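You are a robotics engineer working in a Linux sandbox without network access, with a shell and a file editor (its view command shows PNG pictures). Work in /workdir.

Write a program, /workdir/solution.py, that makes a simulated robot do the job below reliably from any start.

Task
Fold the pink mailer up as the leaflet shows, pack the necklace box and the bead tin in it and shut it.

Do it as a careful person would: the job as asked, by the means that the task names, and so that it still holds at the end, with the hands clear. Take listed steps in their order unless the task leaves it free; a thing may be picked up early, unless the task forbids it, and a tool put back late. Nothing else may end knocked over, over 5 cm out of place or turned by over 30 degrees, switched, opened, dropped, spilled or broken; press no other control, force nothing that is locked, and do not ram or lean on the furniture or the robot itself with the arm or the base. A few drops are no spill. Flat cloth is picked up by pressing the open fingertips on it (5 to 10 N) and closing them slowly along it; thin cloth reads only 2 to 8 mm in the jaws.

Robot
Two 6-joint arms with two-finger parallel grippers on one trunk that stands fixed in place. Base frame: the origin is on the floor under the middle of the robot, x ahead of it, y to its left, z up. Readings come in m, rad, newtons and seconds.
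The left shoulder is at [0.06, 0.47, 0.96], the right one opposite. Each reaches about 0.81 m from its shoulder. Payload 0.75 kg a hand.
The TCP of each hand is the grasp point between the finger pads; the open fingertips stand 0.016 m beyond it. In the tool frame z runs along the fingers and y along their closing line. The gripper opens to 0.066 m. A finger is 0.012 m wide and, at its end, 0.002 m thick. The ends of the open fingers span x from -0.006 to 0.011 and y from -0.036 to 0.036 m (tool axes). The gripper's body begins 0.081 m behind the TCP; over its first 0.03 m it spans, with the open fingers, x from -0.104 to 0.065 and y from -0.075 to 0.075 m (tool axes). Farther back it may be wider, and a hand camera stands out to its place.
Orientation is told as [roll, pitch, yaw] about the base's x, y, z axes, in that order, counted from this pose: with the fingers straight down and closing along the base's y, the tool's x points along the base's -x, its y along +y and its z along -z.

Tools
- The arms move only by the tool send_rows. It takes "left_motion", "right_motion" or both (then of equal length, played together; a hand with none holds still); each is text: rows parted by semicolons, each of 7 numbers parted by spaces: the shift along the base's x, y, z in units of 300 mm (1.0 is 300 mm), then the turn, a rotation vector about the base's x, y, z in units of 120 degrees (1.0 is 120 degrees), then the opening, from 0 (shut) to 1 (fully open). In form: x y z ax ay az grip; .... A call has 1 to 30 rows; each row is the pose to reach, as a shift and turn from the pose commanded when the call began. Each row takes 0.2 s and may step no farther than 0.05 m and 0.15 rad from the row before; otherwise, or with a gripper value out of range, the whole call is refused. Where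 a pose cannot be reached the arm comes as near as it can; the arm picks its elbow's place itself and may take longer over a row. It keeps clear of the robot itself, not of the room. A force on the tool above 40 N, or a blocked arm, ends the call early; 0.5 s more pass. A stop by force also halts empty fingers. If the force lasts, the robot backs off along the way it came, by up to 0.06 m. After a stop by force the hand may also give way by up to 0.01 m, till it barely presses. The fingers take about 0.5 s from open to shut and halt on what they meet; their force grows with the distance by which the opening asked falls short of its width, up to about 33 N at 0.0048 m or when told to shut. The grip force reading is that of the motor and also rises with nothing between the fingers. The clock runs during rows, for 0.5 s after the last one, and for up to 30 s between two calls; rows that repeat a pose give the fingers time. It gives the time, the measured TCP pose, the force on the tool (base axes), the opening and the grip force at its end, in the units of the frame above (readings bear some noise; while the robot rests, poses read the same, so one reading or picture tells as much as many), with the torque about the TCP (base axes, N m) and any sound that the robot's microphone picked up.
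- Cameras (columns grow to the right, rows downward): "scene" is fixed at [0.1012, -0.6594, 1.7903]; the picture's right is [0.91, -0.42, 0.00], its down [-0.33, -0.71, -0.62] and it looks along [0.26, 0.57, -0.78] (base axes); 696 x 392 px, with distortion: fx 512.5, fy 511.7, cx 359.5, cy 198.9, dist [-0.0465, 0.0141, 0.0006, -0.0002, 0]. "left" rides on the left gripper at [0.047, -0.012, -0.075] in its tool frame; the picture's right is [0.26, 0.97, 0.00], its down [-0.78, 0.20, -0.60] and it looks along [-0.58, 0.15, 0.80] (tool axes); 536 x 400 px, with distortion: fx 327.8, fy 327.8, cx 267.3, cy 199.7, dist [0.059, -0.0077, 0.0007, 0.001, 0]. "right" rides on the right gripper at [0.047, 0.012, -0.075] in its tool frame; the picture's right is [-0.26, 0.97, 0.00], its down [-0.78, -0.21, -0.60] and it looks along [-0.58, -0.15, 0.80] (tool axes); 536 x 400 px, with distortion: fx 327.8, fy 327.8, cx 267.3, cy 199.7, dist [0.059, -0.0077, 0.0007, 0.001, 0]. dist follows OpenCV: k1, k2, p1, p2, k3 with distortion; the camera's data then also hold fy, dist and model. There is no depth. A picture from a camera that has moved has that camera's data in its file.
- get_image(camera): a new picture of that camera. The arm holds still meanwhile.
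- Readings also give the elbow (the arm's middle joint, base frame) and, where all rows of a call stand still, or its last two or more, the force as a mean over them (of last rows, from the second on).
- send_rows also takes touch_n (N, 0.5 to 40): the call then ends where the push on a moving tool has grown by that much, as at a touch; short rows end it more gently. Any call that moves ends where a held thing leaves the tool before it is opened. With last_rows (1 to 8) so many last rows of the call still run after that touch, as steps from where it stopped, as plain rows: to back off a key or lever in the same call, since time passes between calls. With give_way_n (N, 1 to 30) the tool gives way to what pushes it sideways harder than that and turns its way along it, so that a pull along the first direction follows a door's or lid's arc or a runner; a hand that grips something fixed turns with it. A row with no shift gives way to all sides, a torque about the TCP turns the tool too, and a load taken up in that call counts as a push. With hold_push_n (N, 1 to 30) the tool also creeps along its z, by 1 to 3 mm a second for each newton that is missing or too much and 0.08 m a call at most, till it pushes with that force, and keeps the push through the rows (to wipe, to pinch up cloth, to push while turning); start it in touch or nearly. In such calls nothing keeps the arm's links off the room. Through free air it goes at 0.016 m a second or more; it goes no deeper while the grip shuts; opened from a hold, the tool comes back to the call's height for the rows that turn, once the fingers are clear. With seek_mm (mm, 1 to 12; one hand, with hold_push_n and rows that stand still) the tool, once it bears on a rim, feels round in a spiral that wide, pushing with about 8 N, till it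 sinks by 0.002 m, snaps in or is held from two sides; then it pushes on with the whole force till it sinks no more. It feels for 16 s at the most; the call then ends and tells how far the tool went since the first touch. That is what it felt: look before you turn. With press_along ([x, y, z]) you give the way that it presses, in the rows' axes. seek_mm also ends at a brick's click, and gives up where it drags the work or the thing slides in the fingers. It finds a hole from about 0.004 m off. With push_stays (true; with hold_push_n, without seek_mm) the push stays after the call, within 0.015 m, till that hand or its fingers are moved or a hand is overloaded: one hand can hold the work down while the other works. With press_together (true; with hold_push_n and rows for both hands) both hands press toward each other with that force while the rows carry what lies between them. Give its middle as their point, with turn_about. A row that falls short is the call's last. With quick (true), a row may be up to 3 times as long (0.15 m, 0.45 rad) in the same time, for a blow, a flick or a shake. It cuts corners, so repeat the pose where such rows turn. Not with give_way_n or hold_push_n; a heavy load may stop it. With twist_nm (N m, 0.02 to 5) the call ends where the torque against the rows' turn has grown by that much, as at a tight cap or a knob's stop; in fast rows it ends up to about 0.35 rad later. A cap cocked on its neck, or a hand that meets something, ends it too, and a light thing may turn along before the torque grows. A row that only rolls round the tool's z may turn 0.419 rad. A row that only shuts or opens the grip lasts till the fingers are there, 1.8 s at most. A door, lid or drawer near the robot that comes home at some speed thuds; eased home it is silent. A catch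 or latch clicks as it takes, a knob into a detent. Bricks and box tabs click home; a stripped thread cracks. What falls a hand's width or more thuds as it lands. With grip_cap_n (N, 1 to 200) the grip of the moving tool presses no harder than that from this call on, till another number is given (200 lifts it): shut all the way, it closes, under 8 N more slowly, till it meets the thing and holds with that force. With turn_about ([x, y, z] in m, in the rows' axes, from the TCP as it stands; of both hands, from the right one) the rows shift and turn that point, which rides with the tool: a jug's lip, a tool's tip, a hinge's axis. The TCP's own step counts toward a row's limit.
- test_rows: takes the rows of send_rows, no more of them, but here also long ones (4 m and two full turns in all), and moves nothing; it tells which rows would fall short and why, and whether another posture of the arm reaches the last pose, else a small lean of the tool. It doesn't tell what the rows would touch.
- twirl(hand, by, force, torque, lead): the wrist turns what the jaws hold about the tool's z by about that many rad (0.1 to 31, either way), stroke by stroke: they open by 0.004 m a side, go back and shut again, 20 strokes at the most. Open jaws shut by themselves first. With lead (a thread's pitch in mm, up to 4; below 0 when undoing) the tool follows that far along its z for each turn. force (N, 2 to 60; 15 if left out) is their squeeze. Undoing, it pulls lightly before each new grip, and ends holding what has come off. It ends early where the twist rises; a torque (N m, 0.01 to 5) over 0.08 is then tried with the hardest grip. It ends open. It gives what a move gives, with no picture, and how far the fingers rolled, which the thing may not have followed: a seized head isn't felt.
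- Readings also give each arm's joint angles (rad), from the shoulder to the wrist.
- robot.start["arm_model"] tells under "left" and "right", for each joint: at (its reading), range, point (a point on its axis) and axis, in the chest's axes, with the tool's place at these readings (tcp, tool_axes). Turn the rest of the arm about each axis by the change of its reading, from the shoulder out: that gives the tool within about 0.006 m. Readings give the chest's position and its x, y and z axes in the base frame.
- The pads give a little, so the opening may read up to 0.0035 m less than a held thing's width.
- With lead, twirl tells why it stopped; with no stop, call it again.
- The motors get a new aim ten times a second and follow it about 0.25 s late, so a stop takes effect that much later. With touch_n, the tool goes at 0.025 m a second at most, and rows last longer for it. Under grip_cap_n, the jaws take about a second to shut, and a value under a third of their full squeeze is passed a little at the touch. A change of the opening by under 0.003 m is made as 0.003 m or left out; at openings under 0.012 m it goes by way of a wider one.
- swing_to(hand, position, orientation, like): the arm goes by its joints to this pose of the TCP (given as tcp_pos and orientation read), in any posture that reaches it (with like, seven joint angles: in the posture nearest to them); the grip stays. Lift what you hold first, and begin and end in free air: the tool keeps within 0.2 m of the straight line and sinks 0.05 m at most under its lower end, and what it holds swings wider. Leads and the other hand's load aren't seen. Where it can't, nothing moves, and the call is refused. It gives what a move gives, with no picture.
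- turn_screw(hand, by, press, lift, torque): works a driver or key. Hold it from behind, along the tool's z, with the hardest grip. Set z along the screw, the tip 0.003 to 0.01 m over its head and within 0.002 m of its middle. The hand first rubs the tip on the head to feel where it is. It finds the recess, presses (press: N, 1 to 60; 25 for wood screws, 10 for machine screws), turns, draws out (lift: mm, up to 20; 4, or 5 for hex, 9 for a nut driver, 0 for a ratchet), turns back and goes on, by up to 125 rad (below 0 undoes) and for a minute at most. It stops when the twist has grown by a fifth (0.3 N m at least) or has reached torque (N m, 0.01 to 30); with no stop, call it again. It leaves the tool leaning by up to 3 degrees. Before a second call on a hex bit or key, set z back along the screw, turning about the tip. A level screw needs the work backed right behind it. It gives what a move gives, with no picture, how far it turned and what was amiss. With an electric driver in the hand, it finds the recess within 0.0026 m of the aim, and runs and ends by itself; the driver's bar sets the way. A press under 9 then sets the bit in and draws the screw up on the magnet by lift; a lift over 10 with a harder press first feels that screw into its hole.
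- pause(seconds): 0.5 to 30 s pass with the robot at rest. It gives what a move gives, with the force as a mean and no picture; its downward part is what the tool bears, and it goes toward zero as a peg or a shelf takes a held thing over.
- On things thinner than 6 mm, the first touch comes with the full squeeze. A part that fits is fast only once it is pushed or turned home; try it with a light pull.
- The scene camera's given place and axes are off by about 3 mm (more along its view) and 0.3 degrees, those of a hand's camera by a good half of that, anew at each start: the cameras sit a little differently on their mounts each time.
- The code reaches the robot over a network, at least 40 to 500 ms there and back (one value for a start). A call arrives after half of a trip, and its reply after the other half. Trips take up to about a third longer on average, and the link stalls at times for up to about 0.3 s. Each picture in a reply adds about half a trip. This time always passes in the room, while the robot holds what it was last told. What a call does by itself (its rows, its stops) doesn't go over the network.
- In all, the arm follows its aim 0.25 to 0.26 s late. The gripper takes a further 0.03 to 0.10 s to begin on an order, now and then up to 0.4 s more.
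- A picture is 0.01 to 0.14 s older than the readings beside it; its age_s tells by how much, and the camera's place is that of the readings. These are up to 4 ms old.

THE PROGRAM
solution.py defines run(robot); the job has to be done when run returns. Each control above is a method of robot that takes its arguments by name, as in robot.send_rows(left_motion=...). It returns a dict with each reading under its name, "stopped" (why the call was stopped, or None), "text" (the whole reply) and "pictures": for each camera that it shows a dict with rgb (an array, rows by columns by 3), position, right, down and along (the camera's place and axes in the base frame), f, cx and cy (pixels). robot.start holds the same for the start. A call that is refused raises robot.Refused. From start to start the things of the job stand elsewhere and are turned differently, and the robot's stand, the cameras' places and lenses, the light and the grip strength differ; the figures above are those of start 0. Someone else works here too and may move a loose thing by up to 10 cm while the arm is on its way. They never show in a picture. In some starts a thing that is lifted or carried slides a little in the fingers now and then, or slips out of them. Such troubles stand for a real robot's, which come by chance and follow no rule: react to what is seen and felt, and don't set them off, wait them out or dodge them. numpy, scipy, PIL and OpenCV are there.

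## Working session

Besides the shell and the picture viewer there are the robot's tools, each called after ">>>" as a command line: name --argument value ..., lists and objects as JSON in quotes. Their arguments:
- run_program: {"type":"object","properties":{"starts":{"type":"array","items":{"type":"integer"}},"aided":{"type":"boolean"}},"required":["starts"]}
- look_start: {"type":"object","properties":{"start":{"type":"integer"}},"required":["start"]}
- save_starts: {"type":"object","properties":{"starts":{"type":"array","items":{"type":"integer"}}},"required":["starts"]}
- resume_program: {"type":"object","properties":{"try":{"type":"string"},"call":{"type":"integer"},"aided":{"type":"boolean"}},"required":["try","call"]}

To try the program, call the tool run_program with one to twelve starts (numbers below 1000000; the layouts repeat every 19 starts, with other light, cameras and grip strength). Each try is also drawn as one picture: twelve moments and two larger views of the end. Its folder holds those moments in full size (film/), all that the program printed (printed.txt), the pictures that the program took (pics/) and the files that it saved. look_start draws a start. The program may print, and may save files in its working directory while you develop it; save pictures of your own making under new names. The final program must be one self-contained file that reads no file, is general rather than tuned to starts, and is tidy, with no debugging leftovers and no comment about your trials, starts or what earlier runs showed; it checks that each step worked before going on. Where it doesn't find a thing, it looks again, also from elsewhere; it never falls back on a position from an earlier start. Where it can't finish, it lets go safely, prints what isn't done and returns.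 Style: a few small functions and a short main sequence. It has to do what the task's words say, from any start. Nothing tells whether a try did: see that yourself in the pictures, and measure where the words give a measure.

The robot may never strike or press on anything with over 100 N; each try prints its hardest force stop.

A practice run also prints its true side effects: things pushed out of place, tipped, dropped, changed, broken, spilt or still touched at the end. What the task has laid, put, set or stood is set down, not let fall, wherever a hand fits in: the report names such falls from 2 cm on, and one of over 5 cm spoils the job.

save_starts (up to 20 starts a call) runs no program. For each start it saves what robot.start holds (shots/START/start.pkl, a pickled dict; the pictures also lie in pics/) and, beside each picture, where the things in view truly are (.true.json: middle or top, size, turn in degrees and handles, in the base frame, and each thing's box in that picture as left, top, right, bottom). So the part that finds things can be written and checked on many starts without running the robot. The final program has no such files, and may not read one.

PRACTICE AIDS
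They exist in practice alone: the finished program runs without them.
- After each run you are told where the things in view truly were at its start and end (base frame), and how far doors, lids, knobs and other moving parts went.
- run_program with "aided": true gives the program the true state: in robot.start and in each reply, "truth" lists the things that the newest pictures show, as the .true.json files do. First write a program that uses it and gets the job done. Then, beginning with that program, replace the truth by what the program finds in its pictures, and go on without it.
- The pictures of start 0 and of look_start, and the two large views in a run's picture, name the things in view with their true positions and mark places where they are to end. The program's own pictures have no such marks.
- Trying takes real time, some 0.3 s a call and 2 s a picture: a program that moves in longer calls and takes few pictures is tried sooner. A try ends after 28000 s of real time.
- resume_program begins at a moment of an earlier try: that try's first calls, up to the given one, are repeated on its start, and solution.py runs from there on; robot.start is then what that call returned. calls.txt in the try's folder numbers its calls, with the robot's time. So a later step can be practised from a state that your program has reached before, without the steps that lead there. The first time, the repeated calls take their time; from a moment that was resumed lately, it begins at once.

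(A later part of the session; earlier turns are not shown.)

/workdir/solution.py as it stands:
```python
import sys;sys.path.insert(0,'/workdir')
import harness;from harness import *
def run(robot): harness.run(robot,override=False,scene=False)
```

```bash
cd /workdir; wc -l src/*.py main.py; cat build.sh go.sh; ls runs | tail -5
```

```text
   361 src/p1_arm.py
    93 src/p2_model.py
   342 src/p3_sight.py
   214 src/p4_bench.py
   674 src/p5_work.py
   100 src/p6_main.py
  1784 main.py
  3568 total
cd /workdir; cat src/p*.py > main.py
# usage: sh go.sh 'kwargs' [file with a script(w)]
cd /workdir; sh build.sh
{ echo "import sys;sys.path.insert(0,'/workdir')"; echo "import harness;from harness import *"; [ -n "$2" ] && cat $2; echo "def run(robot): harness.run(robot,$1)"; } > solution.py
076_start26
076_start28
076_start32
076_start34
076_start36
```

```bash
cd /workdir; cat src/p1_arm.py src/p2_model.py
```

```text
"""Folds a roll-end mailer from its flat blank, packs the necklace box and the bead tin, and shuts it.

Lengths are in mm and forces in N. Joint angles are in rad, all other angles in degrees.
"""
import re
from contextlib import suppress
from itertools import product, repeat as repeated

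import cv2
import numpy as np
from scipy.spatial.transform import Rotation


class Unfinished(Exception):
    """A step could not be done."""


# ------------------------------------------------------------------ geometry

TABLE = 740.0
ALONG, ACROSS, UP = np.eye(3)
DOWN_TOOL = np.diag([-1.0, 1.0, -1.0])


def unit(v):
    return np.asarray(v, float) / np.linalg.norm(v)


def rot(vec):
    return cv2.Rodrigues(np.asarray(vec, float))[0]


def turn(axis, deg):
    return rot(np.radians(deg) * unit(axis))


def turn_between(A, B):
    return Rotation.from_matrix(B[:3, :3] @ A[:3, :3].T).as_rotvec()


def frame(R=np.eye(3), p=(0, 0, 0)):
    T = np.zeros(R.shape[:-2] + (4, 4))
    T[..., :3, :3], T[..., :3, 3], T[..., 3, 3] = R, p, 1
    return T


def on_table(x, y, yaw, height=0):
    return frame(turn(UP, yaw), (x, y, TABLE + height))


def inv(T):
    return np.linalg.inv(T)


def apply(T, P):
    """Moves points by a pose, or by each of a stack of poses."""
    P = np.asarray(P, float)
    return P @ np.swapaxes(T[..., :3, :3], -1, -2) + (T[..., :3, 3] if P.ndim == 1 else T[..., None, :3, 3])


def shifted(T, by):
    return frame(p=by) @ T


def backed(T, by):
    return T @ frame(p=(0, 0, -by))


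def blend(A, B, t):
    return frame(rot(t * turn_between(A, B)) @ A[:3, :3], A[:3, 3] + t * (B[:3, 3] - A[:3, 3]))


def lean(azimuth, tilt, roll=0):
    """Fingers point down, leaning by tilt towards azimuth. At roll 0 they close level, the camera underneath."""
    return turn(UP, azimuth) @ turn(ACROSS, -tilt) @ turn(UP, roll) @ DOWN_TOOL


def placed(R, point, local):
    """The pose of orientation R that puts its point `local` at `point`."""
    return frame(R, np.asarray(point, float) - R @ np.asarray(local, float))


def lattice(low, high, n):
    return np.array(list(product(*np.linspace(low, high, n).T)))


LEANS = np.array([lean(az, tilt, roll - az)
                  for tilt in (12, 24, 34, 44, 54) for az in range(-180, 180, 15) for roll in range(-180, 180, 20)])


# ------------------------------------------------------------------ the arms

UPPER_ARM, FOREARM, HAND, JAWS = np.array([59.6, 0.0, 300.0]), 300.0, 199.8, 66.0
UPPER_LEN, UPPER_SKEW = np.linalg.norm(UPPER_ARM), np.arctan2(59.6, 300.0)
Q_LOW = np.array([-2.95, -1.75, UPPER_SKEW + 0.25, -2.95, 0.1, -2.9])
Q_HIGH = np.array([2.95, 1.18, 3.0, 2.95, 2.1, 2.9])
STIFFNESS = np.array([80, 280, 220, 60, 40, 12.0]) * 1e3
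FRICTION = np.array([0.0045, 0.011, 0.006, 0.003, 0.002, 0.004])
TIP = np.array([4.0, 0.0, 15.0])
# Behind the fingers the hand is made of boxes (tool frame): rail, two cameras, wrist.
BODY = np.array([[(-35, -75, -105), (22, 75, -81)], [(-105, -23, -140), (-30, 23, -90)],
                 [(30, -26, -100), (65, 26, -68)], [(-32, -35, -230), (32, 35, -100)]])
BODY_CORNERS = np.vstack([lattice(*box, 2) for box in BODY])
# The hands work between the robot's own stand and the back of the table.
STAND_X, STAND_Z, BACK_X, BACK_Z = 180.0, 842.0, 640.0, 1010.0
STAND = np.array([(STAND_X, y, STAND_Z) for y in range(-500, 600, 18)]
                 + [(60 + 100 * np.cos(a), y + 100 * np.sin(a), z)  # the feet of the arms
                    for y in (470, -470) for a in np.radians(range(-110, 111, 20)) for z in (860, 900, 940, 980)])


def fingertip(side, gap=JAWS):
    return TIP + side * gap / 2 * ACROSS


def finger_points(side, gap):
    """Points all over one finger, which thickens towards its root."""
    return np.array([(x, side * (gap / 2 + y), 15 - k) for k in range(0, 91, 15) for c in [min(k, 57)]
                     for x in (-1 - 0.4 * c, 9 + 0.23 * c) for y in (0, 2 + 0.48 * c)])


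def shoulder(side):
    return np.array([60.0, 470.0 * side, 960.0])


def forward(side, q):
    upper = rot(-side * q[0] * UP) @ rot(q[1] * ACROSS)
    fore = upper @ rot(q[2] * ACROSS)
    R = fore @ rot(-side * q[3] * UP) @ rot(q[4] * ACROSS) @ rot(-side * q[5] * UP)
    return frame(R, shoulder(side) + upper @ UPPER_ARM + fore[:, 2] * FOREARM + R[:, 2] * HAND)


def joints_for(side, T):
    """The joint angles for a pose, or for a stack of poses. Out of reach, the elbow angle turns negative."""
    x, y, z = np.moveaxis(T[..., :3, 3] - T[..., :3, 2] * HAND - shoulder(side), -1, 0)
    waist = np.arctan2(y, x)
    c = (x * x + y * y + z * z - UPPER_LEN ** 2 - FOREARM ** 2) / (2 * UPPER_LEN * FOREARM)
    bend = np.arccos(np.clip(c, -1, 1))
    lift = np.arctan2(np.hypot(x, y), z) - np.arctan2(FOREARM * np.sin(bend), UPPER_LEN + FOREARM * np.cos(bend))
    fore = Rotation.from_euler("ZY", np.stack([waist, lift + bend], -1).reshape(-1, 2)).inv().as_matrix()
    W = fore.reshape(T[..., :3, :3].shape) @ T[..., :3, :3]
    return np.stack([-side * waist, lift - UPPER_SKEW, bend + UPPER_SKEW - 5 * np.maximum(c - 1, 0),
                     -side * np.arctan2(W[..., 1, 2], W[..., 0, 2]), np.arccos(np.clip(W[..., 2, 2], -1, 1)),
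                     -side * np.arctan2(W[..., 2, 1], -W[..., 2, 0])], -1)


def slack(q):
    return np.minimum(q - Q_LOW, Q_HIGH - q).min(-1)


def sag(q):
    fore = FOREARM * np.sin(q[1] + q[2])
    return np.array([0, 42e-6 * (UPPER_LEN * np.sin(q[1] + UPPER_SKEW) + fore), 36e-6 * fore, 0, 0, 0])


def tool_axes(T, points):
    return np.moveaxis(apply(inv(T), points).astype(np.float32), -1, 0)


def finger_room(T, points, gap=0):
    """How far the fingers keep from the points."""
    x, y, z = tool_axes(T, points)
    k = np.clip(15 - z, 0, 57)
    return np.max([np.abs(y) - gap / 2 - 2 - 0.46 * k, x - 9 - 0.21 * k, -1 - 0.37 * k - x, z - 15, -81 - z], 0).min(-1)


def body_room(T, points):
    """How far the rest of the hand keeps from the points, the table and the ends of the work space."""
    P = tool_axes(T, np.vstack([points, STAND]))
    rooms = [np.max([np.maximum(a - p, p - b) for p, a, b in zip(P, *box.tolist())], 0).min(-1) for box in BODY]
    x, _, z = np.moveaxis(apply(T, BODY_CORNERS), -1, 0)
    walls = np.min([z - TABLE, np.maximum(x - STAND_X, z - STAND_Z), np.maximum(BACK_X - x, z - BACK_Z)], 0)
    return np.min(rooms + [walls.min(-1)], 0)


def clearance(T, points, gap):
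    return np.min([finger_room(T, points, gap), body_room(T, points), T[..., 2, 3] - TABLE - 15], 0)


def short(have, want):
    return np.maximum(0, want - have)


def strain(side, T, points, gap=0):
    """The cost of poses: it grows as the joints near their limits and the hand nears the points."""
    s, b = slack(joints_for(side, T)), body_room(T, points)
    return (300 * short(s, 0.3) ** 2 + 1000 * short(s, 0.05) + short(b, 25) ** 2 / 40 + 5 * short(b, 6)
            + short(finger_room(T, points, gap), 8) ** 2 / 8)


class Arm:
    """One arm, steered by where its tool truly is: joint offsets, sag and friction are made up for."""

    def __init__(self, robot, name):
        self.robot, self.name, self.side = robot, name, 1 if name == "left" else -1
        self.offset, self.drag, self.load = np.zeros((3, 6))
        self.grip, self.push, self.contact, self.clicks, self.other = 1.0, np.zeros(3), TIP, 0, None
        self.take(robot.start)
        self.resync()
        self.forget_lag()
        self.mount = inv(self.read) @ camera_pose(robot.start["pictures"][name])

    def take(self, reply):
        R = Rotation.from_euler("xyz", reply[self.name + "_orientation"]).as_matrix() @ DOWN_TOOL
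        self.read = frame(R, np.array(reply[self.name + "_tcp_pos"]) * 1e3)
        q, fine = np.delete(reply[self.name + "_joint angles"], 2), joints_for(self.side, self.read)
        self.q = (q + fine) / 2 if np.abs(fine - q).max() < 0.01 else q
        self.elbow, self.gap = np.array(reply[self.name + "_elbow"]) * 1e3, reply[self.name + "_finger_gap"] * 1e3

    def lose_track(self):
        """After a stop, rows count from where the tool was then: about the reading, less the sag since."""
        self.sent, self.adrift = forward(self.side, self.q - sag(self.q)), True

    def resync(self):
        self.lose_track()
        self.aim, self.q_aim = self.pose(), self.q + self.offset

    def set_offset(self, offset):
        self.q_aim = self.q_aim + offset - self.offset
        self.offset, self.aim = offset, forward(self.side, self.q_aim)

    def pose(self):
        return forward(self.side, self.q + self.offset)

    def tip(self):
        return apply(self.pose(), self.contact)

    def parts(self):
        """Clouds of points, each of which fills a convex part of the hand or the forearm."""
        T = self.pose()
        spine = np.linspace(backed(T, HAND)[:3, 3], self.elbow, 8)
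        hand = [lattice(*box, 4) for box in BODY] + [finger_points(side, self.gap) for side in (1, -1)]
        return [apply(T, P) for P in hand] + [(spine[:, None] + lattice([-32] * 3, [32] * 3, 2)).reshape(-1, 3)]

    def jacobian(self, q):
        here, *moved = [apply(forward(self.side, q + step), self.contact) for step in np.eye(7, 6, -1) * 1e-6]
        return (moved - here) / 1e-6

    def command(self, T, push):
        """The pose to ask for, so that the tool gets to T and pushes with that force."""
        q = joints_for(self.side, T)
        load = self.jacobian(q) @ push / STIFFNESS if push.any() else np.zeros(6)
        self.drag = np.clip(self.drag + (q + load - self.q_aim - self.load) / 0.0015, -1, 1)
        self.q_aim, self.load, self.aim, self.push = q, load, T, push
        return forward(self.side, q - self.offset - sag(q) + self.lag[:, 0] + self.drag * self.lag[:, 1] + load)

    def commands(self, way, step, swing):
        """Cuts waypoints, each a pose or (pose, grip, push), into pairs of pose and grip."""
        for point in way:
            A, g0, f0 = self.aim, self.grip, self.push
            B, g, f = (point + (None,))[:3] if isinstance(point, tuple) else (point, None, None)
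            g, f = g0 if g is None else g, f0 if f is None else np.array(f, float)
            n = max(np.linalg.norm(B[:3, 3] - A[:3, 3]) / step, np.linalg.norm(f - f0) / 3,
                    np.degrees(np.linalg.norm(turn_between(A, B))) / swing, 1)
            for t in np.linspace(0, 1, int(np.ceil(n - 1e-6)) + 1)[1:]:
                self.grip = g0 + (g - g0) * t
                yield self.command(blend(A, B, t), f0 + (f - f0) * t), self.grip

    def send(self, todo, **options):
        """Takes one call's worth of rows from the list and plays them."""
        start, rows = self.sent, []
        while todo and len(rows) < 30:
            T, grip = todo[0]
            n = max(np.linalg.norm(T[:3, 3] - self.sent[:3, 3]) / 46, np.linalg.norm(turn_between(self.sent, T)) / 0.14)
            self.sent = blend(self.sent, T, 1 / np.ceil(n)) if n > 1 else todo.pop(0)[0]
            rows.append((self.sent, grip))
        numbers = [[*(T[:3, 3] - start[:3, 3]) / 300, *turn_between(start, T) / np.radians(120), g] for T, g in rows]
        text = ";".join(" ".join(f"{x:.5f}" for x in row) for row in numbers)
        reply = self.robot.send_rows(**{self.name + "_motion": text}, **options)
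        self.take(reply)
        self.clicks += reply["text"].count("click")
        return reply, rows

    def wait(self, seconds):
        self.clicks += self.robot.pause(seconds=seconds)["text"].count("click")

    def go(self, *way, step=30, swing=6, **options):
        """Follows the waypoints and tells whether it got through. Card that springs off the fingers is no stop."""
        todo = list(self.commands(way, step, swing))
        while todo:
            reply, rows = self.send(todo, **options)
            if reply["stopped"]:
                self.other.push_again(reply)
            if "left the tool" in reply["text"]:
                self.lose_track()
                row = re.search(r"in row (\d+)", reply["text"])
                todo[:0] = rows[int(row[1]) - 1 if row else -1:]
            elif reply["stopped"] or "out of reach" in reply["text"]:
                self.resync()
                return False
        return True

    def push_again(self, reply):
        """A stop of either arm ends the push of both: takes it up again."""
        self.take(reply)
        self.lose_track()
        if self.push.any():
            self.send([(self.command(self.aim, self.push), self.grip)])

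    def forget_lag(self):
        self.lag = np.stack([np.zeros(6), FRICTION], 1)  # per joint: steady droop, friction
        self.lag_cov = np.array([np.diag([0.005, 0.3 * f]) ** 2 for f in FRICTION])

    def learn_lag(self):
        miss = np.clip(self.q_aim - self.offset - self.q, -0.02, 0.02)
        for j in np.flatnonzero(np.abs(self.drag) == 1):
            h, P = np.array([1.0, self.drag[j]]), self.lag_cov[j] + np.diag([0.002 ** 2, 0.0003 ** 2])
            gain = P @ h / (h @ P @ h + 0.0015 ** 2)
            self.lag[j] += gain * miss[j]
            self.lag_cov[j] = P - np.outer(gain, h @ P)

    def reach(self, *way, within=1.2, **options):
        """Goes through free air, then corrects until the contact point is where it should be."""
        through = self.go(*way, **options)
        for _ in range(3 * through):
            self.learn_lag()
            if np.linalg.norm(self.tip() - apply(self.aim, self.contact)) < within:
                break
            self.q_aim = self.q + self.offset
            self.go(self.aim)
        return through

    def bear(self, force):
        """From a touch: stays where it has got to and presses down with this force."""
        self.aim = shifted(self.aim, UP * (self.tip() - apply(self.aim, self.contact)))
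        self.q_aim = joints_for(self.side, self.aim)
        self.go((self.aim, None, -force * UP))

    def set_grip(self, grip, **options):
        self.go((self.aim, grip), **options)

    def let_go(self, grip=None, by=70):
        """Ends the push, opens the jaws and draws the fingers straight back."""
        self.go((self.aim, grip, (0, 0, 0)), grip_cap_n=200)
        self.go(backed(self.aim, by), step=15)

    def swing_to(self, T):
        """Moves by an absolute command, after which it is sure again what rows count from."""
        self.forget_lag()
        sent = self.command(T, np.zeros(3))
        angles = Rotation.from_matrix(sent[:3, :3] @ DOWN_TOOL).as_euler("xyz")
        self.take(self.robot.swing_to(hand=self.name, position=(sent[:3, 3] / 1e3).tolist(), orientation=angles.tolist(),
                                      like=np.insert(self.q_aim - self.offset, 2, 0).tolist()))
        self.sent, self.adrift = sent, False

    def route(self, T, points):
        """The way to a pose, straight in the joints between two raised postures, that keeps best clear of the points."""
        def raised(q):
            A, (back, up) = forward(self.side, q), np.array([(70, 0), (0, 70), (90, 90), (0, 170), (120, 220)]).T
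            poses = np.array([shifted(backed(A, b), u * UP) for b, u in zip(back, up)])
            return [q, *np.clip(joints_for(self.side, poses), Q_LOW + (0, 0, 0.3, 0, 0.2, 0), Q_HIGH)]

        def leg(a, b):
            return [forward(self.side, q) for q in np.linspace(a, b, int(np.abs(b - a).max() / 0.09) + 2)[1:]]

        def cost(a, b):
            return (1 + short(clearance(np.array(leg(a, b)), points, self.gap), 50) ** 2 / 20).sum()

        start, goal = self.q_aim, joints_for(self.side, T)
        outs, ins = [(cost(start, q), q) for q in raised(start)], [(cost(q, goal), q) for q in raised(goal)]
        _, a, b = min(((c + cost(a, b) + d, a, b) for c, a in outs for d, b in ins), key=lambda way: way[0])
        return leg(start, a) + leg(a, b) + leg(b, goal)


# ------------------------------------------------------------------ the mailer and the things to pack
# The mailer's frame lies on the table under the middle of its base: u towards the lid, v to the left.

CARD = 2.8
BACK, FRONT, LEFT, RIGHT = 1, -1, 1, -1
WALL, HAND_NAME = {BACK: "back", FRONT: "front"}, {LEFT: "left", RIGHT: "right"}


def part(kind, side):
    return f"{HAND_NAME[side]}_{kind}"


def ear_of(end, side):
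    return part(WALL[end] + "_ear", side)


def both_sides(half):
    return half + [(u, -v) for u, v in half[::-1]]


def both_ends(half):
    return half + [(-u, v) for u, v in half[::-1]]


def side_panels(side):
    def mirrored(outline, end=1):
        return [(u * end, v * side) for u, v in outline]

    ear = [(63.5, 95), (63.5, 152), (106, 152), (121.1, 127), (121.2, 95)]
    wing = [(126, 86.7), (129, 98.6), (134.5, 109), (144.2, 118.8), (158.3, 130.6), (178, 141), (217, 141), (236, 86.7)]
    inner = both_ends([(58, 168.2), (55, 229), (44, 229), (43, 231.3), (22, 231.3), (21, 229)])
    rows = [("front_ear", "front", mirrored(ear, FRONT)), ("back_ear", "back", mirrored(ear)),
            ("outer", "base", mirrored(both_ends([(62.3, 98.4), (62.3, 161.5)]))),
            ("top", part("outer", side), mirrored(both_ends([(58.2, 161.3), (58.2, 168.2)]))),
            ("inner", part("top", side), mirrored(inner)), ("wing", "lid", mirrored(wing))]
    return {part(kind, side): (parent, (0, side), outline) for kind, parent, outline in rows}


# name: (parent, direction away from the crease, outline, which begins on the crease)
PANELS = {
    "base": (None, (1, 0), both_sides([(61.5, 98.4), (-61.5, 98.4)])),
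    "front": ("base", (-1, 0), both_sides([(-61.5, 95), (-124, 95), (-124, 11), (-117, 8), (-113.5, 3)])),
    "back": ("base", (1, 0), both_sides([(61.5, 95), (124.3, 95)])),
    "lid": ("back", (1, 0), both_sides([(124.3, 86.7), (244, 86.7)])),
    "flap": ("lid", (1, 0), both_sides([(244, 83), (281, 82), (291, 79), (298, 72), (301, 62)])),
    **side_panels(LEFT), **side_panels(RIGHT),
}
CREASES = list(PANELS)[1:]
SLOTS = [[(a, s * 88.8), (b, s * 88.8), (b, s * 93.8), (a, s * 93.8)] for s in (1, -1) for a, b in ((20, 45), (-45, -20))]
BOX, TIN, BOARD = "necklace box", "bead tin", "board"
SIZE = {BOX: (95, 50, 20), TIN: (52, 52, 18), BOARD: (200, 140, 8)}


def panel_frames(fold):
    """For each panel, the motion from the flat blank to its folded place."""
    F = {"base": np.eye(4)}
    for name in CREASES:
        parent, (du, dv), outline = PANELS[name]
        hinge = (*outline[0], CARD / 2)
        F[name] = F[parent] @ placed(rot(np.radians(fold.get(name, 0.0)) * np.array([dv, -du, 0])), hinge, hinge)
    return F


def rim_points(outline, step):
    P = np.array(outline, float)
    return np.vstack([np.linspace(a, b, int(np.linalg.norm(b - a) / step) + 1, endpoint=False)
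                      for a, b in zip(P, np.roll(P, -1, 0))])


def panel_points(name, step, height=CARD / 2):
    P = np.array(PANELS[name][2], np.float32)
    grid = product(*[np.arange(a, b, step).tolist() for a, b in zip(P.min(0), P.max(0))])
    inside = [g for g in grid if cv2.pointPolygonTest(P, g, False) > 0]
    return np.insert(np.vstack(inside + [rim_points(P, step)]), 2, height, 1)


PANEL_POINTS = {name: panel_points(name, 14) for name in PANELS}


def mailer_points(fold, skip=()):
    return np.vstack([apply(F, PANEL_POINTS[name]) for name, F in panel_frames(fold).items() if name not in skip])


def thing_points(name, T):
    a, b, height = SIZE[name]
    return apply(T, [(x, y, height) for x, y in lattice((-a / 2, -b / 2), (a / 2, b / 2), a // 25 + 2)])


def strip_fold(side, outer, top):
    """The three panels of a side wall; the narrow top and the inner wall bend alike."""
    return {part("outer", side): outer, part("top", side): top, part("inner", side): top}
```

```bash
cd /workdir; cat src/p4_bench.py src/p6_main.py
```

```text
# ------------------------------------------------------------------ what the robot knows

class Bench:
    """The two arms, and what is known of the mailer and the things on the table."""

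    def __init__(self, robot):
        self.robot, self.random = robot, np.random.default_rng(0)
        self.left, self.right = Arm(robot, "left"), Arm(robot, "right")
        self.left.other, self.right.other = self.right, self.left
        self.arm = {LEFT: self.left, RIGHT: self.right}
        self.lens = robot.start["pictures"]
        self.place, self.fold = np.array([380.0, 200.0, 0.0]), dict.fromkeys(CREASES, 0.0)
        self.things, self.locked, self.table_span = {}, set(), None
        self.trim, self.trim_cov = np.zeros(18), np.diag(np.tile(TRIM_SPREAD, 2) ** 2)

    @property
    def M(self):
        return on_table(*self.place)

    @property
    def state(self):
        return np.r_[self.place, list(self.fold.values())]

    def panel(self, name, fold=()):
        """The pose of a panel, if these creases had these angles."""
        return self.M @ panel_frames({**self.fold, **dict(fold)})[name]

    def obstacles(self, arm, skip=(), fold=(), above=-1):
        P = np.vstack([apply(self.M, mailer_points({**self.fold, **dict(fold)}, skip)), *arm.other.parts(),
                       *[thing_points(name, T) for name, T in self.things.items() if name not in skip]])
        return P[P[:, 2] > TABLE + above]

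    def travel(self, arm, T, grip=None, right_of_way=True):
        """Takes a hand through free air to a pose. If that fails, the other hand makes way, unless it is busy."""
        for _ in range(3):
            way = arm.route(T, self.obstacles(arm))
            if arm.reach((way[0], grip, (0, 0, 0)), *way[1:], step=36, swing=7):
                if arm.adrift:
                    with suppress(self.robot.Refused):
                        arm.swing_to(T)
                    arm.reach(T)
                return
            if right_of_way and not arm.other.push.any():
                self.step_aside(arm.other, False)
        raise Unfinished(f"the {arm.name} hand cannot get to its work")

    def step_aside(self, arm, right_of_way=True):
        arm.contact = TIP
        self.travel(arm, frame(lean(-50 * arm.side, 15), (300, 100 + 330 * arm.side, 960)), 1, right_of_way)

    def approach(self, arm, T, grip, back=45):
        self.travel(arm, backed(T, back), grip)
        arm.reach(T)

    def arrive(self, arm, T, grip):
        """Takes a hand to the loose mailer, and tells whether that has stayed in its place meanwhile."""
        self.travel(arm, T, grip)
        place, fit = self.place, self.fit([View(arm)])
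        fit.refine((12, 7, 4))
        found, _ = fit.evidence(fit.x, 2)
        if found.sum() < 0.5 * len(found) or np.abs(fit.x[:3] - place).max() > 10:
            self.look(arm)
            if np.abs(self.place - place).max() > 6:
                return False
            self.travel(arm, T, grip)
        return True

    def viewpoints(self, arm, target, distance, count=70):
        T = placed(LEANS, target, (5, -0.17 * distance, distance)) @ inv(arm.mount)
        T = T[slack(joints_for(arm.side, T)) > 0.3]
        T = T[clearance(T, self.obstacles(arm)[::2], JAWS) > 40]
        effort = np.linalg.norm(joints_for(arm.side, T) - arm.q_aim, axis=1)
        some = np.argsort(effort + 3 * self.random.random(len(T)))[:count]
        return T[some], effort[some]

    def best_view(self, arm, names, seen):
        """The pose from which the camera tells most about the mailer's place and these creases, beyond what was seen."""
        def tells(camera):
            edges = edges_in_sight(inv(camera) @ poses, state, lens, open_sight(arm, lens, camera, JAWS), 0.3)
            J = slopes(inv(camera) @ nudged, edges, lens)
            return J.T @ J * 100

        state, lens, poses = self.state, self.lens[arm.name], panel_poses(self.state)
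        wanted = [0, 1, 2] + [3 + CREASES.index(name) for name in names]
        nudged = np.array([panel_poses(state + 0.1 * np.eye(len(state))[k]) for k in wanted])
        middles = [apply(self.panel(name), PANEL_POINTS[name].mean(0)) for name in ["base", *names]]
        known, options = sum((tells(view.camera) for view in seen), np.eye(len(wanted))), []
        for distance in (260, 340) if len(seen) < 2 else (320, 400):
            for T, effort in zip(*self.viewpoints(arm, np.mean(middles, 0), distance)):
                camera = T @ arm.mount
                alike = sum(short(np.linalg.norm(camera[:3, 3] - view.camera[:3, 3]), 130) for view in seen)
                options.append((np.log(np.diag(inv(known + tells(camera)))).mean() + 0.12 * effort + alike / 100, T))
        if not options:
            raise Unfinished(f"the {arm.name} hand cannot get a view of the mailer")
        return min(options, key=lambda option: option[0])[1]

    def look(self, arm, *names, views=2):
        """Measures the mailer's place and creases, above all the named ones, from as many sides as it takes."""
        seen = []
        for count in range(1, 7):
            self.travel(arm, self.best_view(arm, names, seen), 1)
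            seen.append(View(arm))
            if count >= views and self.measure(seen[-3:], names if count < 3 else CREASES, 0.82 - 0.045 * count):
                return
        raise Unfinished("the mailer is not seen clearly")

    def fit(self, views, names=()):
        play = 3 if any(self.fold.values()) else 0.1
        spread = np.r_[60, 60, 20, [0.5 if name in self.locked else 20 if name in names else play for name in CREASES]]
        return Fit(views, self.state, spread, self.trim, self.trim_cov)

    def lock(self, names):
        """Notes that these creases are held square for good."""
        self.locked.update(names)
        self.fold.update(dict.fromkeys(self.locked, 90.0))

    def measure(self, views, names, bar):
        """Tells whether the views make the mailer's state sure. A surprise has to be borne out by one more."""
        fit, before = self.fit(views, names), self.state
        if not fit.search(set(names) - self.locked, bar):
            return False
        self.adopt(fit)
        return (np.abs(self.state - before) < np.r_[30, 30, 10, [18] * len(CREASES)]).all()

    def calibrate(self, views):
        """Fits the flat blank while the arms' trims are still unknown, and tells whether that worked."""
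        fit = self.fit(views)
        fit.align_views()
        fit.refine((20, 14, 10, 7, 5, 4, 3, 3))
        if fit.trusted():
            self.adopt(fit)
        return fit.trusted()

    def adopt(self, fit):
        self.place, self.fold = fit.x[:3], dict(zip(CREASES, fit.x[3:]))
        self.lock(())
        self.set_trim(fit.x[STATE:STATE + 18], fit.cov[STATE:STATE + 18, STATE:STATE + 18])

    def set_trim(self, trim, cov):
        self.trim, self.trim_cov = trim, cov + np.diag(np.tile(TRIM_SPREAD, 2) / 60) ** 2
        self.left.set_offset(trim[:6])
        self.right.set_offset(trim[9:15])

    def touched(self, arm, height):
        """Corrects the arm's trim by a touch, at which its contact point is known to be this high."""
        h, miss = np.zeros(18), TABLE + height - arm.tip()[2]
        h[9 * (arm.side < 0):][:6] = arm.jacobian(arm.q + arm.offset)[:, 2]
        if abs(miss) < 5:
            gain = self.trim_cov @ h / (h @ self.trim_cov @ h + 0.7 ** 2)
            self.set_trim(self.trim + gain * miss, self.trim_cov - np.outer(gain, h @ self.trim_cov))

    def ground(self, xy):
        """The height of what lies on the table at this place."""
        for T, size in [(self.M, (123, 190, CARD)), *[(self.things[k], SIZE[k]) for k in self.things if k == BOARD]]:
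            if (np.abs(apply(inv(T), (*xy, TABLE))[:2]) < np.array(size[:2]) / 2).all():
                return size[2]
        return 0

    def notice(self, view, name, centre, radius):
        """Tells whether the view shows the thing near that centre, and where it most likely is. Notes its pose if sure."""
        eye, T = view.eye(self.trim[9:], np.zeros(6)), frame(p=(*centre, 0))
        for radius in (radius, 12):
            T, score = match_thing(view, eye, name, T[:2, 3], 0 if name == BOARD else self.ground(T[:2, 3]), radius)
        if score > 0.35:
            self.things[name] = T
        return score > 0.35, T[:2, 3]

    def find(self, name, *centres):
        """Looks for a thing round these places with the right hand's camera, from ever other sides, and follows up hints."""
        arm = self.right
        for attempt, centre in product(range(3), centres):
            for radius in (200 if name == BOARD else 150, 60):
                T, effort = self.viewpoints(arm, (*centre, TABLE + 25), 330 if name == BOARD or attempt % 2 else 260, 300)
                if len(T):
                    steep = (T @ arm.mount)[:, 2, 2]
                    self.travel(arm, T[(effort + 12 * steep + 2 * attempt * self.random.random(len(T))).argmin()], 1)
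                    sure, centre = self.notice(View(arm), name, centre, radius)
                    if sure:
                        return
        raise Unfinished(f"the {name} is not to be seen")

    def where(self, name):
        return self.things[name][:2, 3]


def views_all_round(w):
    """Pictures of the blank from both hands, in postures that differ widely."""
    views = []
    for arm in (w.left, w.right):
        if views:
            w.step_aside(arm.other)
        for azimuth, tilt, roll in ((0, 5, 0), (-90, 30, 90), (-90, 30, -90), (-90, 35, 0), (-30, 25, 180)):
            T = w.viewpoints(arm, apply(w.M, (30, 60 * arm.side, 0)), 290, None)[0]
            wish = lean(azimuth * arm.side, tilt, roll)
            w.travel(arm, T[np.einsum("nij,ij->n", T[:, :3, :3], wish).argmax()], 1)
            views.append(View(arm))
    return views


def survey(w):
    """Finds the blank, learns from it where the hands truly are, and finds the board with the things to pack."""
    for x, y in ((330, 220), (360, 150), (360, 300), (400, 220)):
        w.right.swing_to(frame(lean(40, 10), (310, -200, 1030)))
        w.left.swing_to(frame(lean(0, -15), (x, y, 1030)))
        if w.calibrate([View(w.left)]) and w.calibrate(views_all_round(w)):
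            break
    else:
        raise Unfinished("the blank is not to be seen")
    reach = apply(w.M, mailer_points(w.fold))[:, 0]
    w.table_span = reach.min() + 15, reach.max() + 10
    w.find(BOARD, *w.place[:2] + [(40, -390), (-30, -300), (120, -300), (0, -500)])
    w.find(BOARD, w.where(BOARD))


# ------------------------------------------------------------------ the job

def fold_end_wall(w, end):
    def take_hold(attempt):
        if attempt:
            w.right.let_go()
        drag(w, {BACK: (320, 130, 0), FRONT: (422, 130, -3)}[end])
        hold_flat(w, spot)
        w.look(w.left, views=1)

    def held():
        return w.right.push.any() and np.linalg.norm(apply(inv(w.M), w.right.tip())[:2] - spot) < 25

    spot = (25 * end, -200)
    repeat("the blank is not held down", held, take_hold)
    raise_end_wall(w, end)
    if end == BACK:
        w.right.let_go()


def fold_left_side(w):
    for end in (FRONT, BACK):
        fold_ear(w, end, LEFT)
    for end in (BACK, FRONT):
        square_wall(w, end)
    fold_side_wall(w, LEFT)
    pinch_wall(w, LEFT, 18, places=[(305, 110, 18)])
    w.right.let_go()


def fold_right_side(w):
    def come_closer():
        if w.place[1] > 150:
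            carry(w, free_place(w, (302, 110, 17)))

    carry(w, free_place(w, (300, 130, 12), 15))
    for end in (FRONT, BACK):
        fold_ear(w, end, RIGHT)
    fold_side_wall(w, RIGHT, come_closer)


def pack_things(w):
    set_out(w)
    for name in (BOX, TIN):
        pack(w, name)


def fold_lid_parts(w):
    set_out(w)
    pinch_wall(w, RIGHT, 42, [{"flap": angle} for angle in (0, 40, 80, 120)])
    w.look(w.left, "flap", "lid", "left_wing")
    fold_flap(w)
    fold_wing(w, LEFT)
    w.right.let_go(0.45)
    w.step_aside(w.right)
    pinch_wall(w, LEFT, 42)
    w.look(w.right, "right_wing", "lid")
    fold_wing(w, RIGHT)
    w.step_aside(w.right)
    w.left.let_go(0.45)


def close_up(w):
    w.look(w.left, "lid", "flap")
    shut_lid(w)


STEPS = [("finding the things", survey),
         ("the back wall", lambda w: fold_end_wall(w, BACK)),
         ("the front wall", lambda w: fold_end_wall(w, FRONT)),
         ("the left side", fold_left_side),
         ("the right side", fold_right_side),
         ("packing", pack_things),
         ("the flap and the wings", fold_lid_parts),
         ("shutting the lid", close_up)]


def clear_hands(w):
    for arm in (w.right, w.left):
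        if arm.grip < 0.3 or arm.push.any():
            arm.let_go(0.45)
        w.step_aside(arm)


def run(robot):
    w = Bench(robot)
    for k, (_, step) in enumerate(STEPS):
        try:
            step(w)
        except (Unfinished, robot.Refused) as trouble:
            print(f"Stopped: {trouble}. Not done: {', '.join(name for name, _ in STEPS[k:])}.")
            break
    else:
        print("The mailer is folded, packed and shut.")
    try:
        clear_hands(w)
    except (Unfinished, robot.Refused) as trouble:
        print(f"The hands are not clear: {trouble}.")
```

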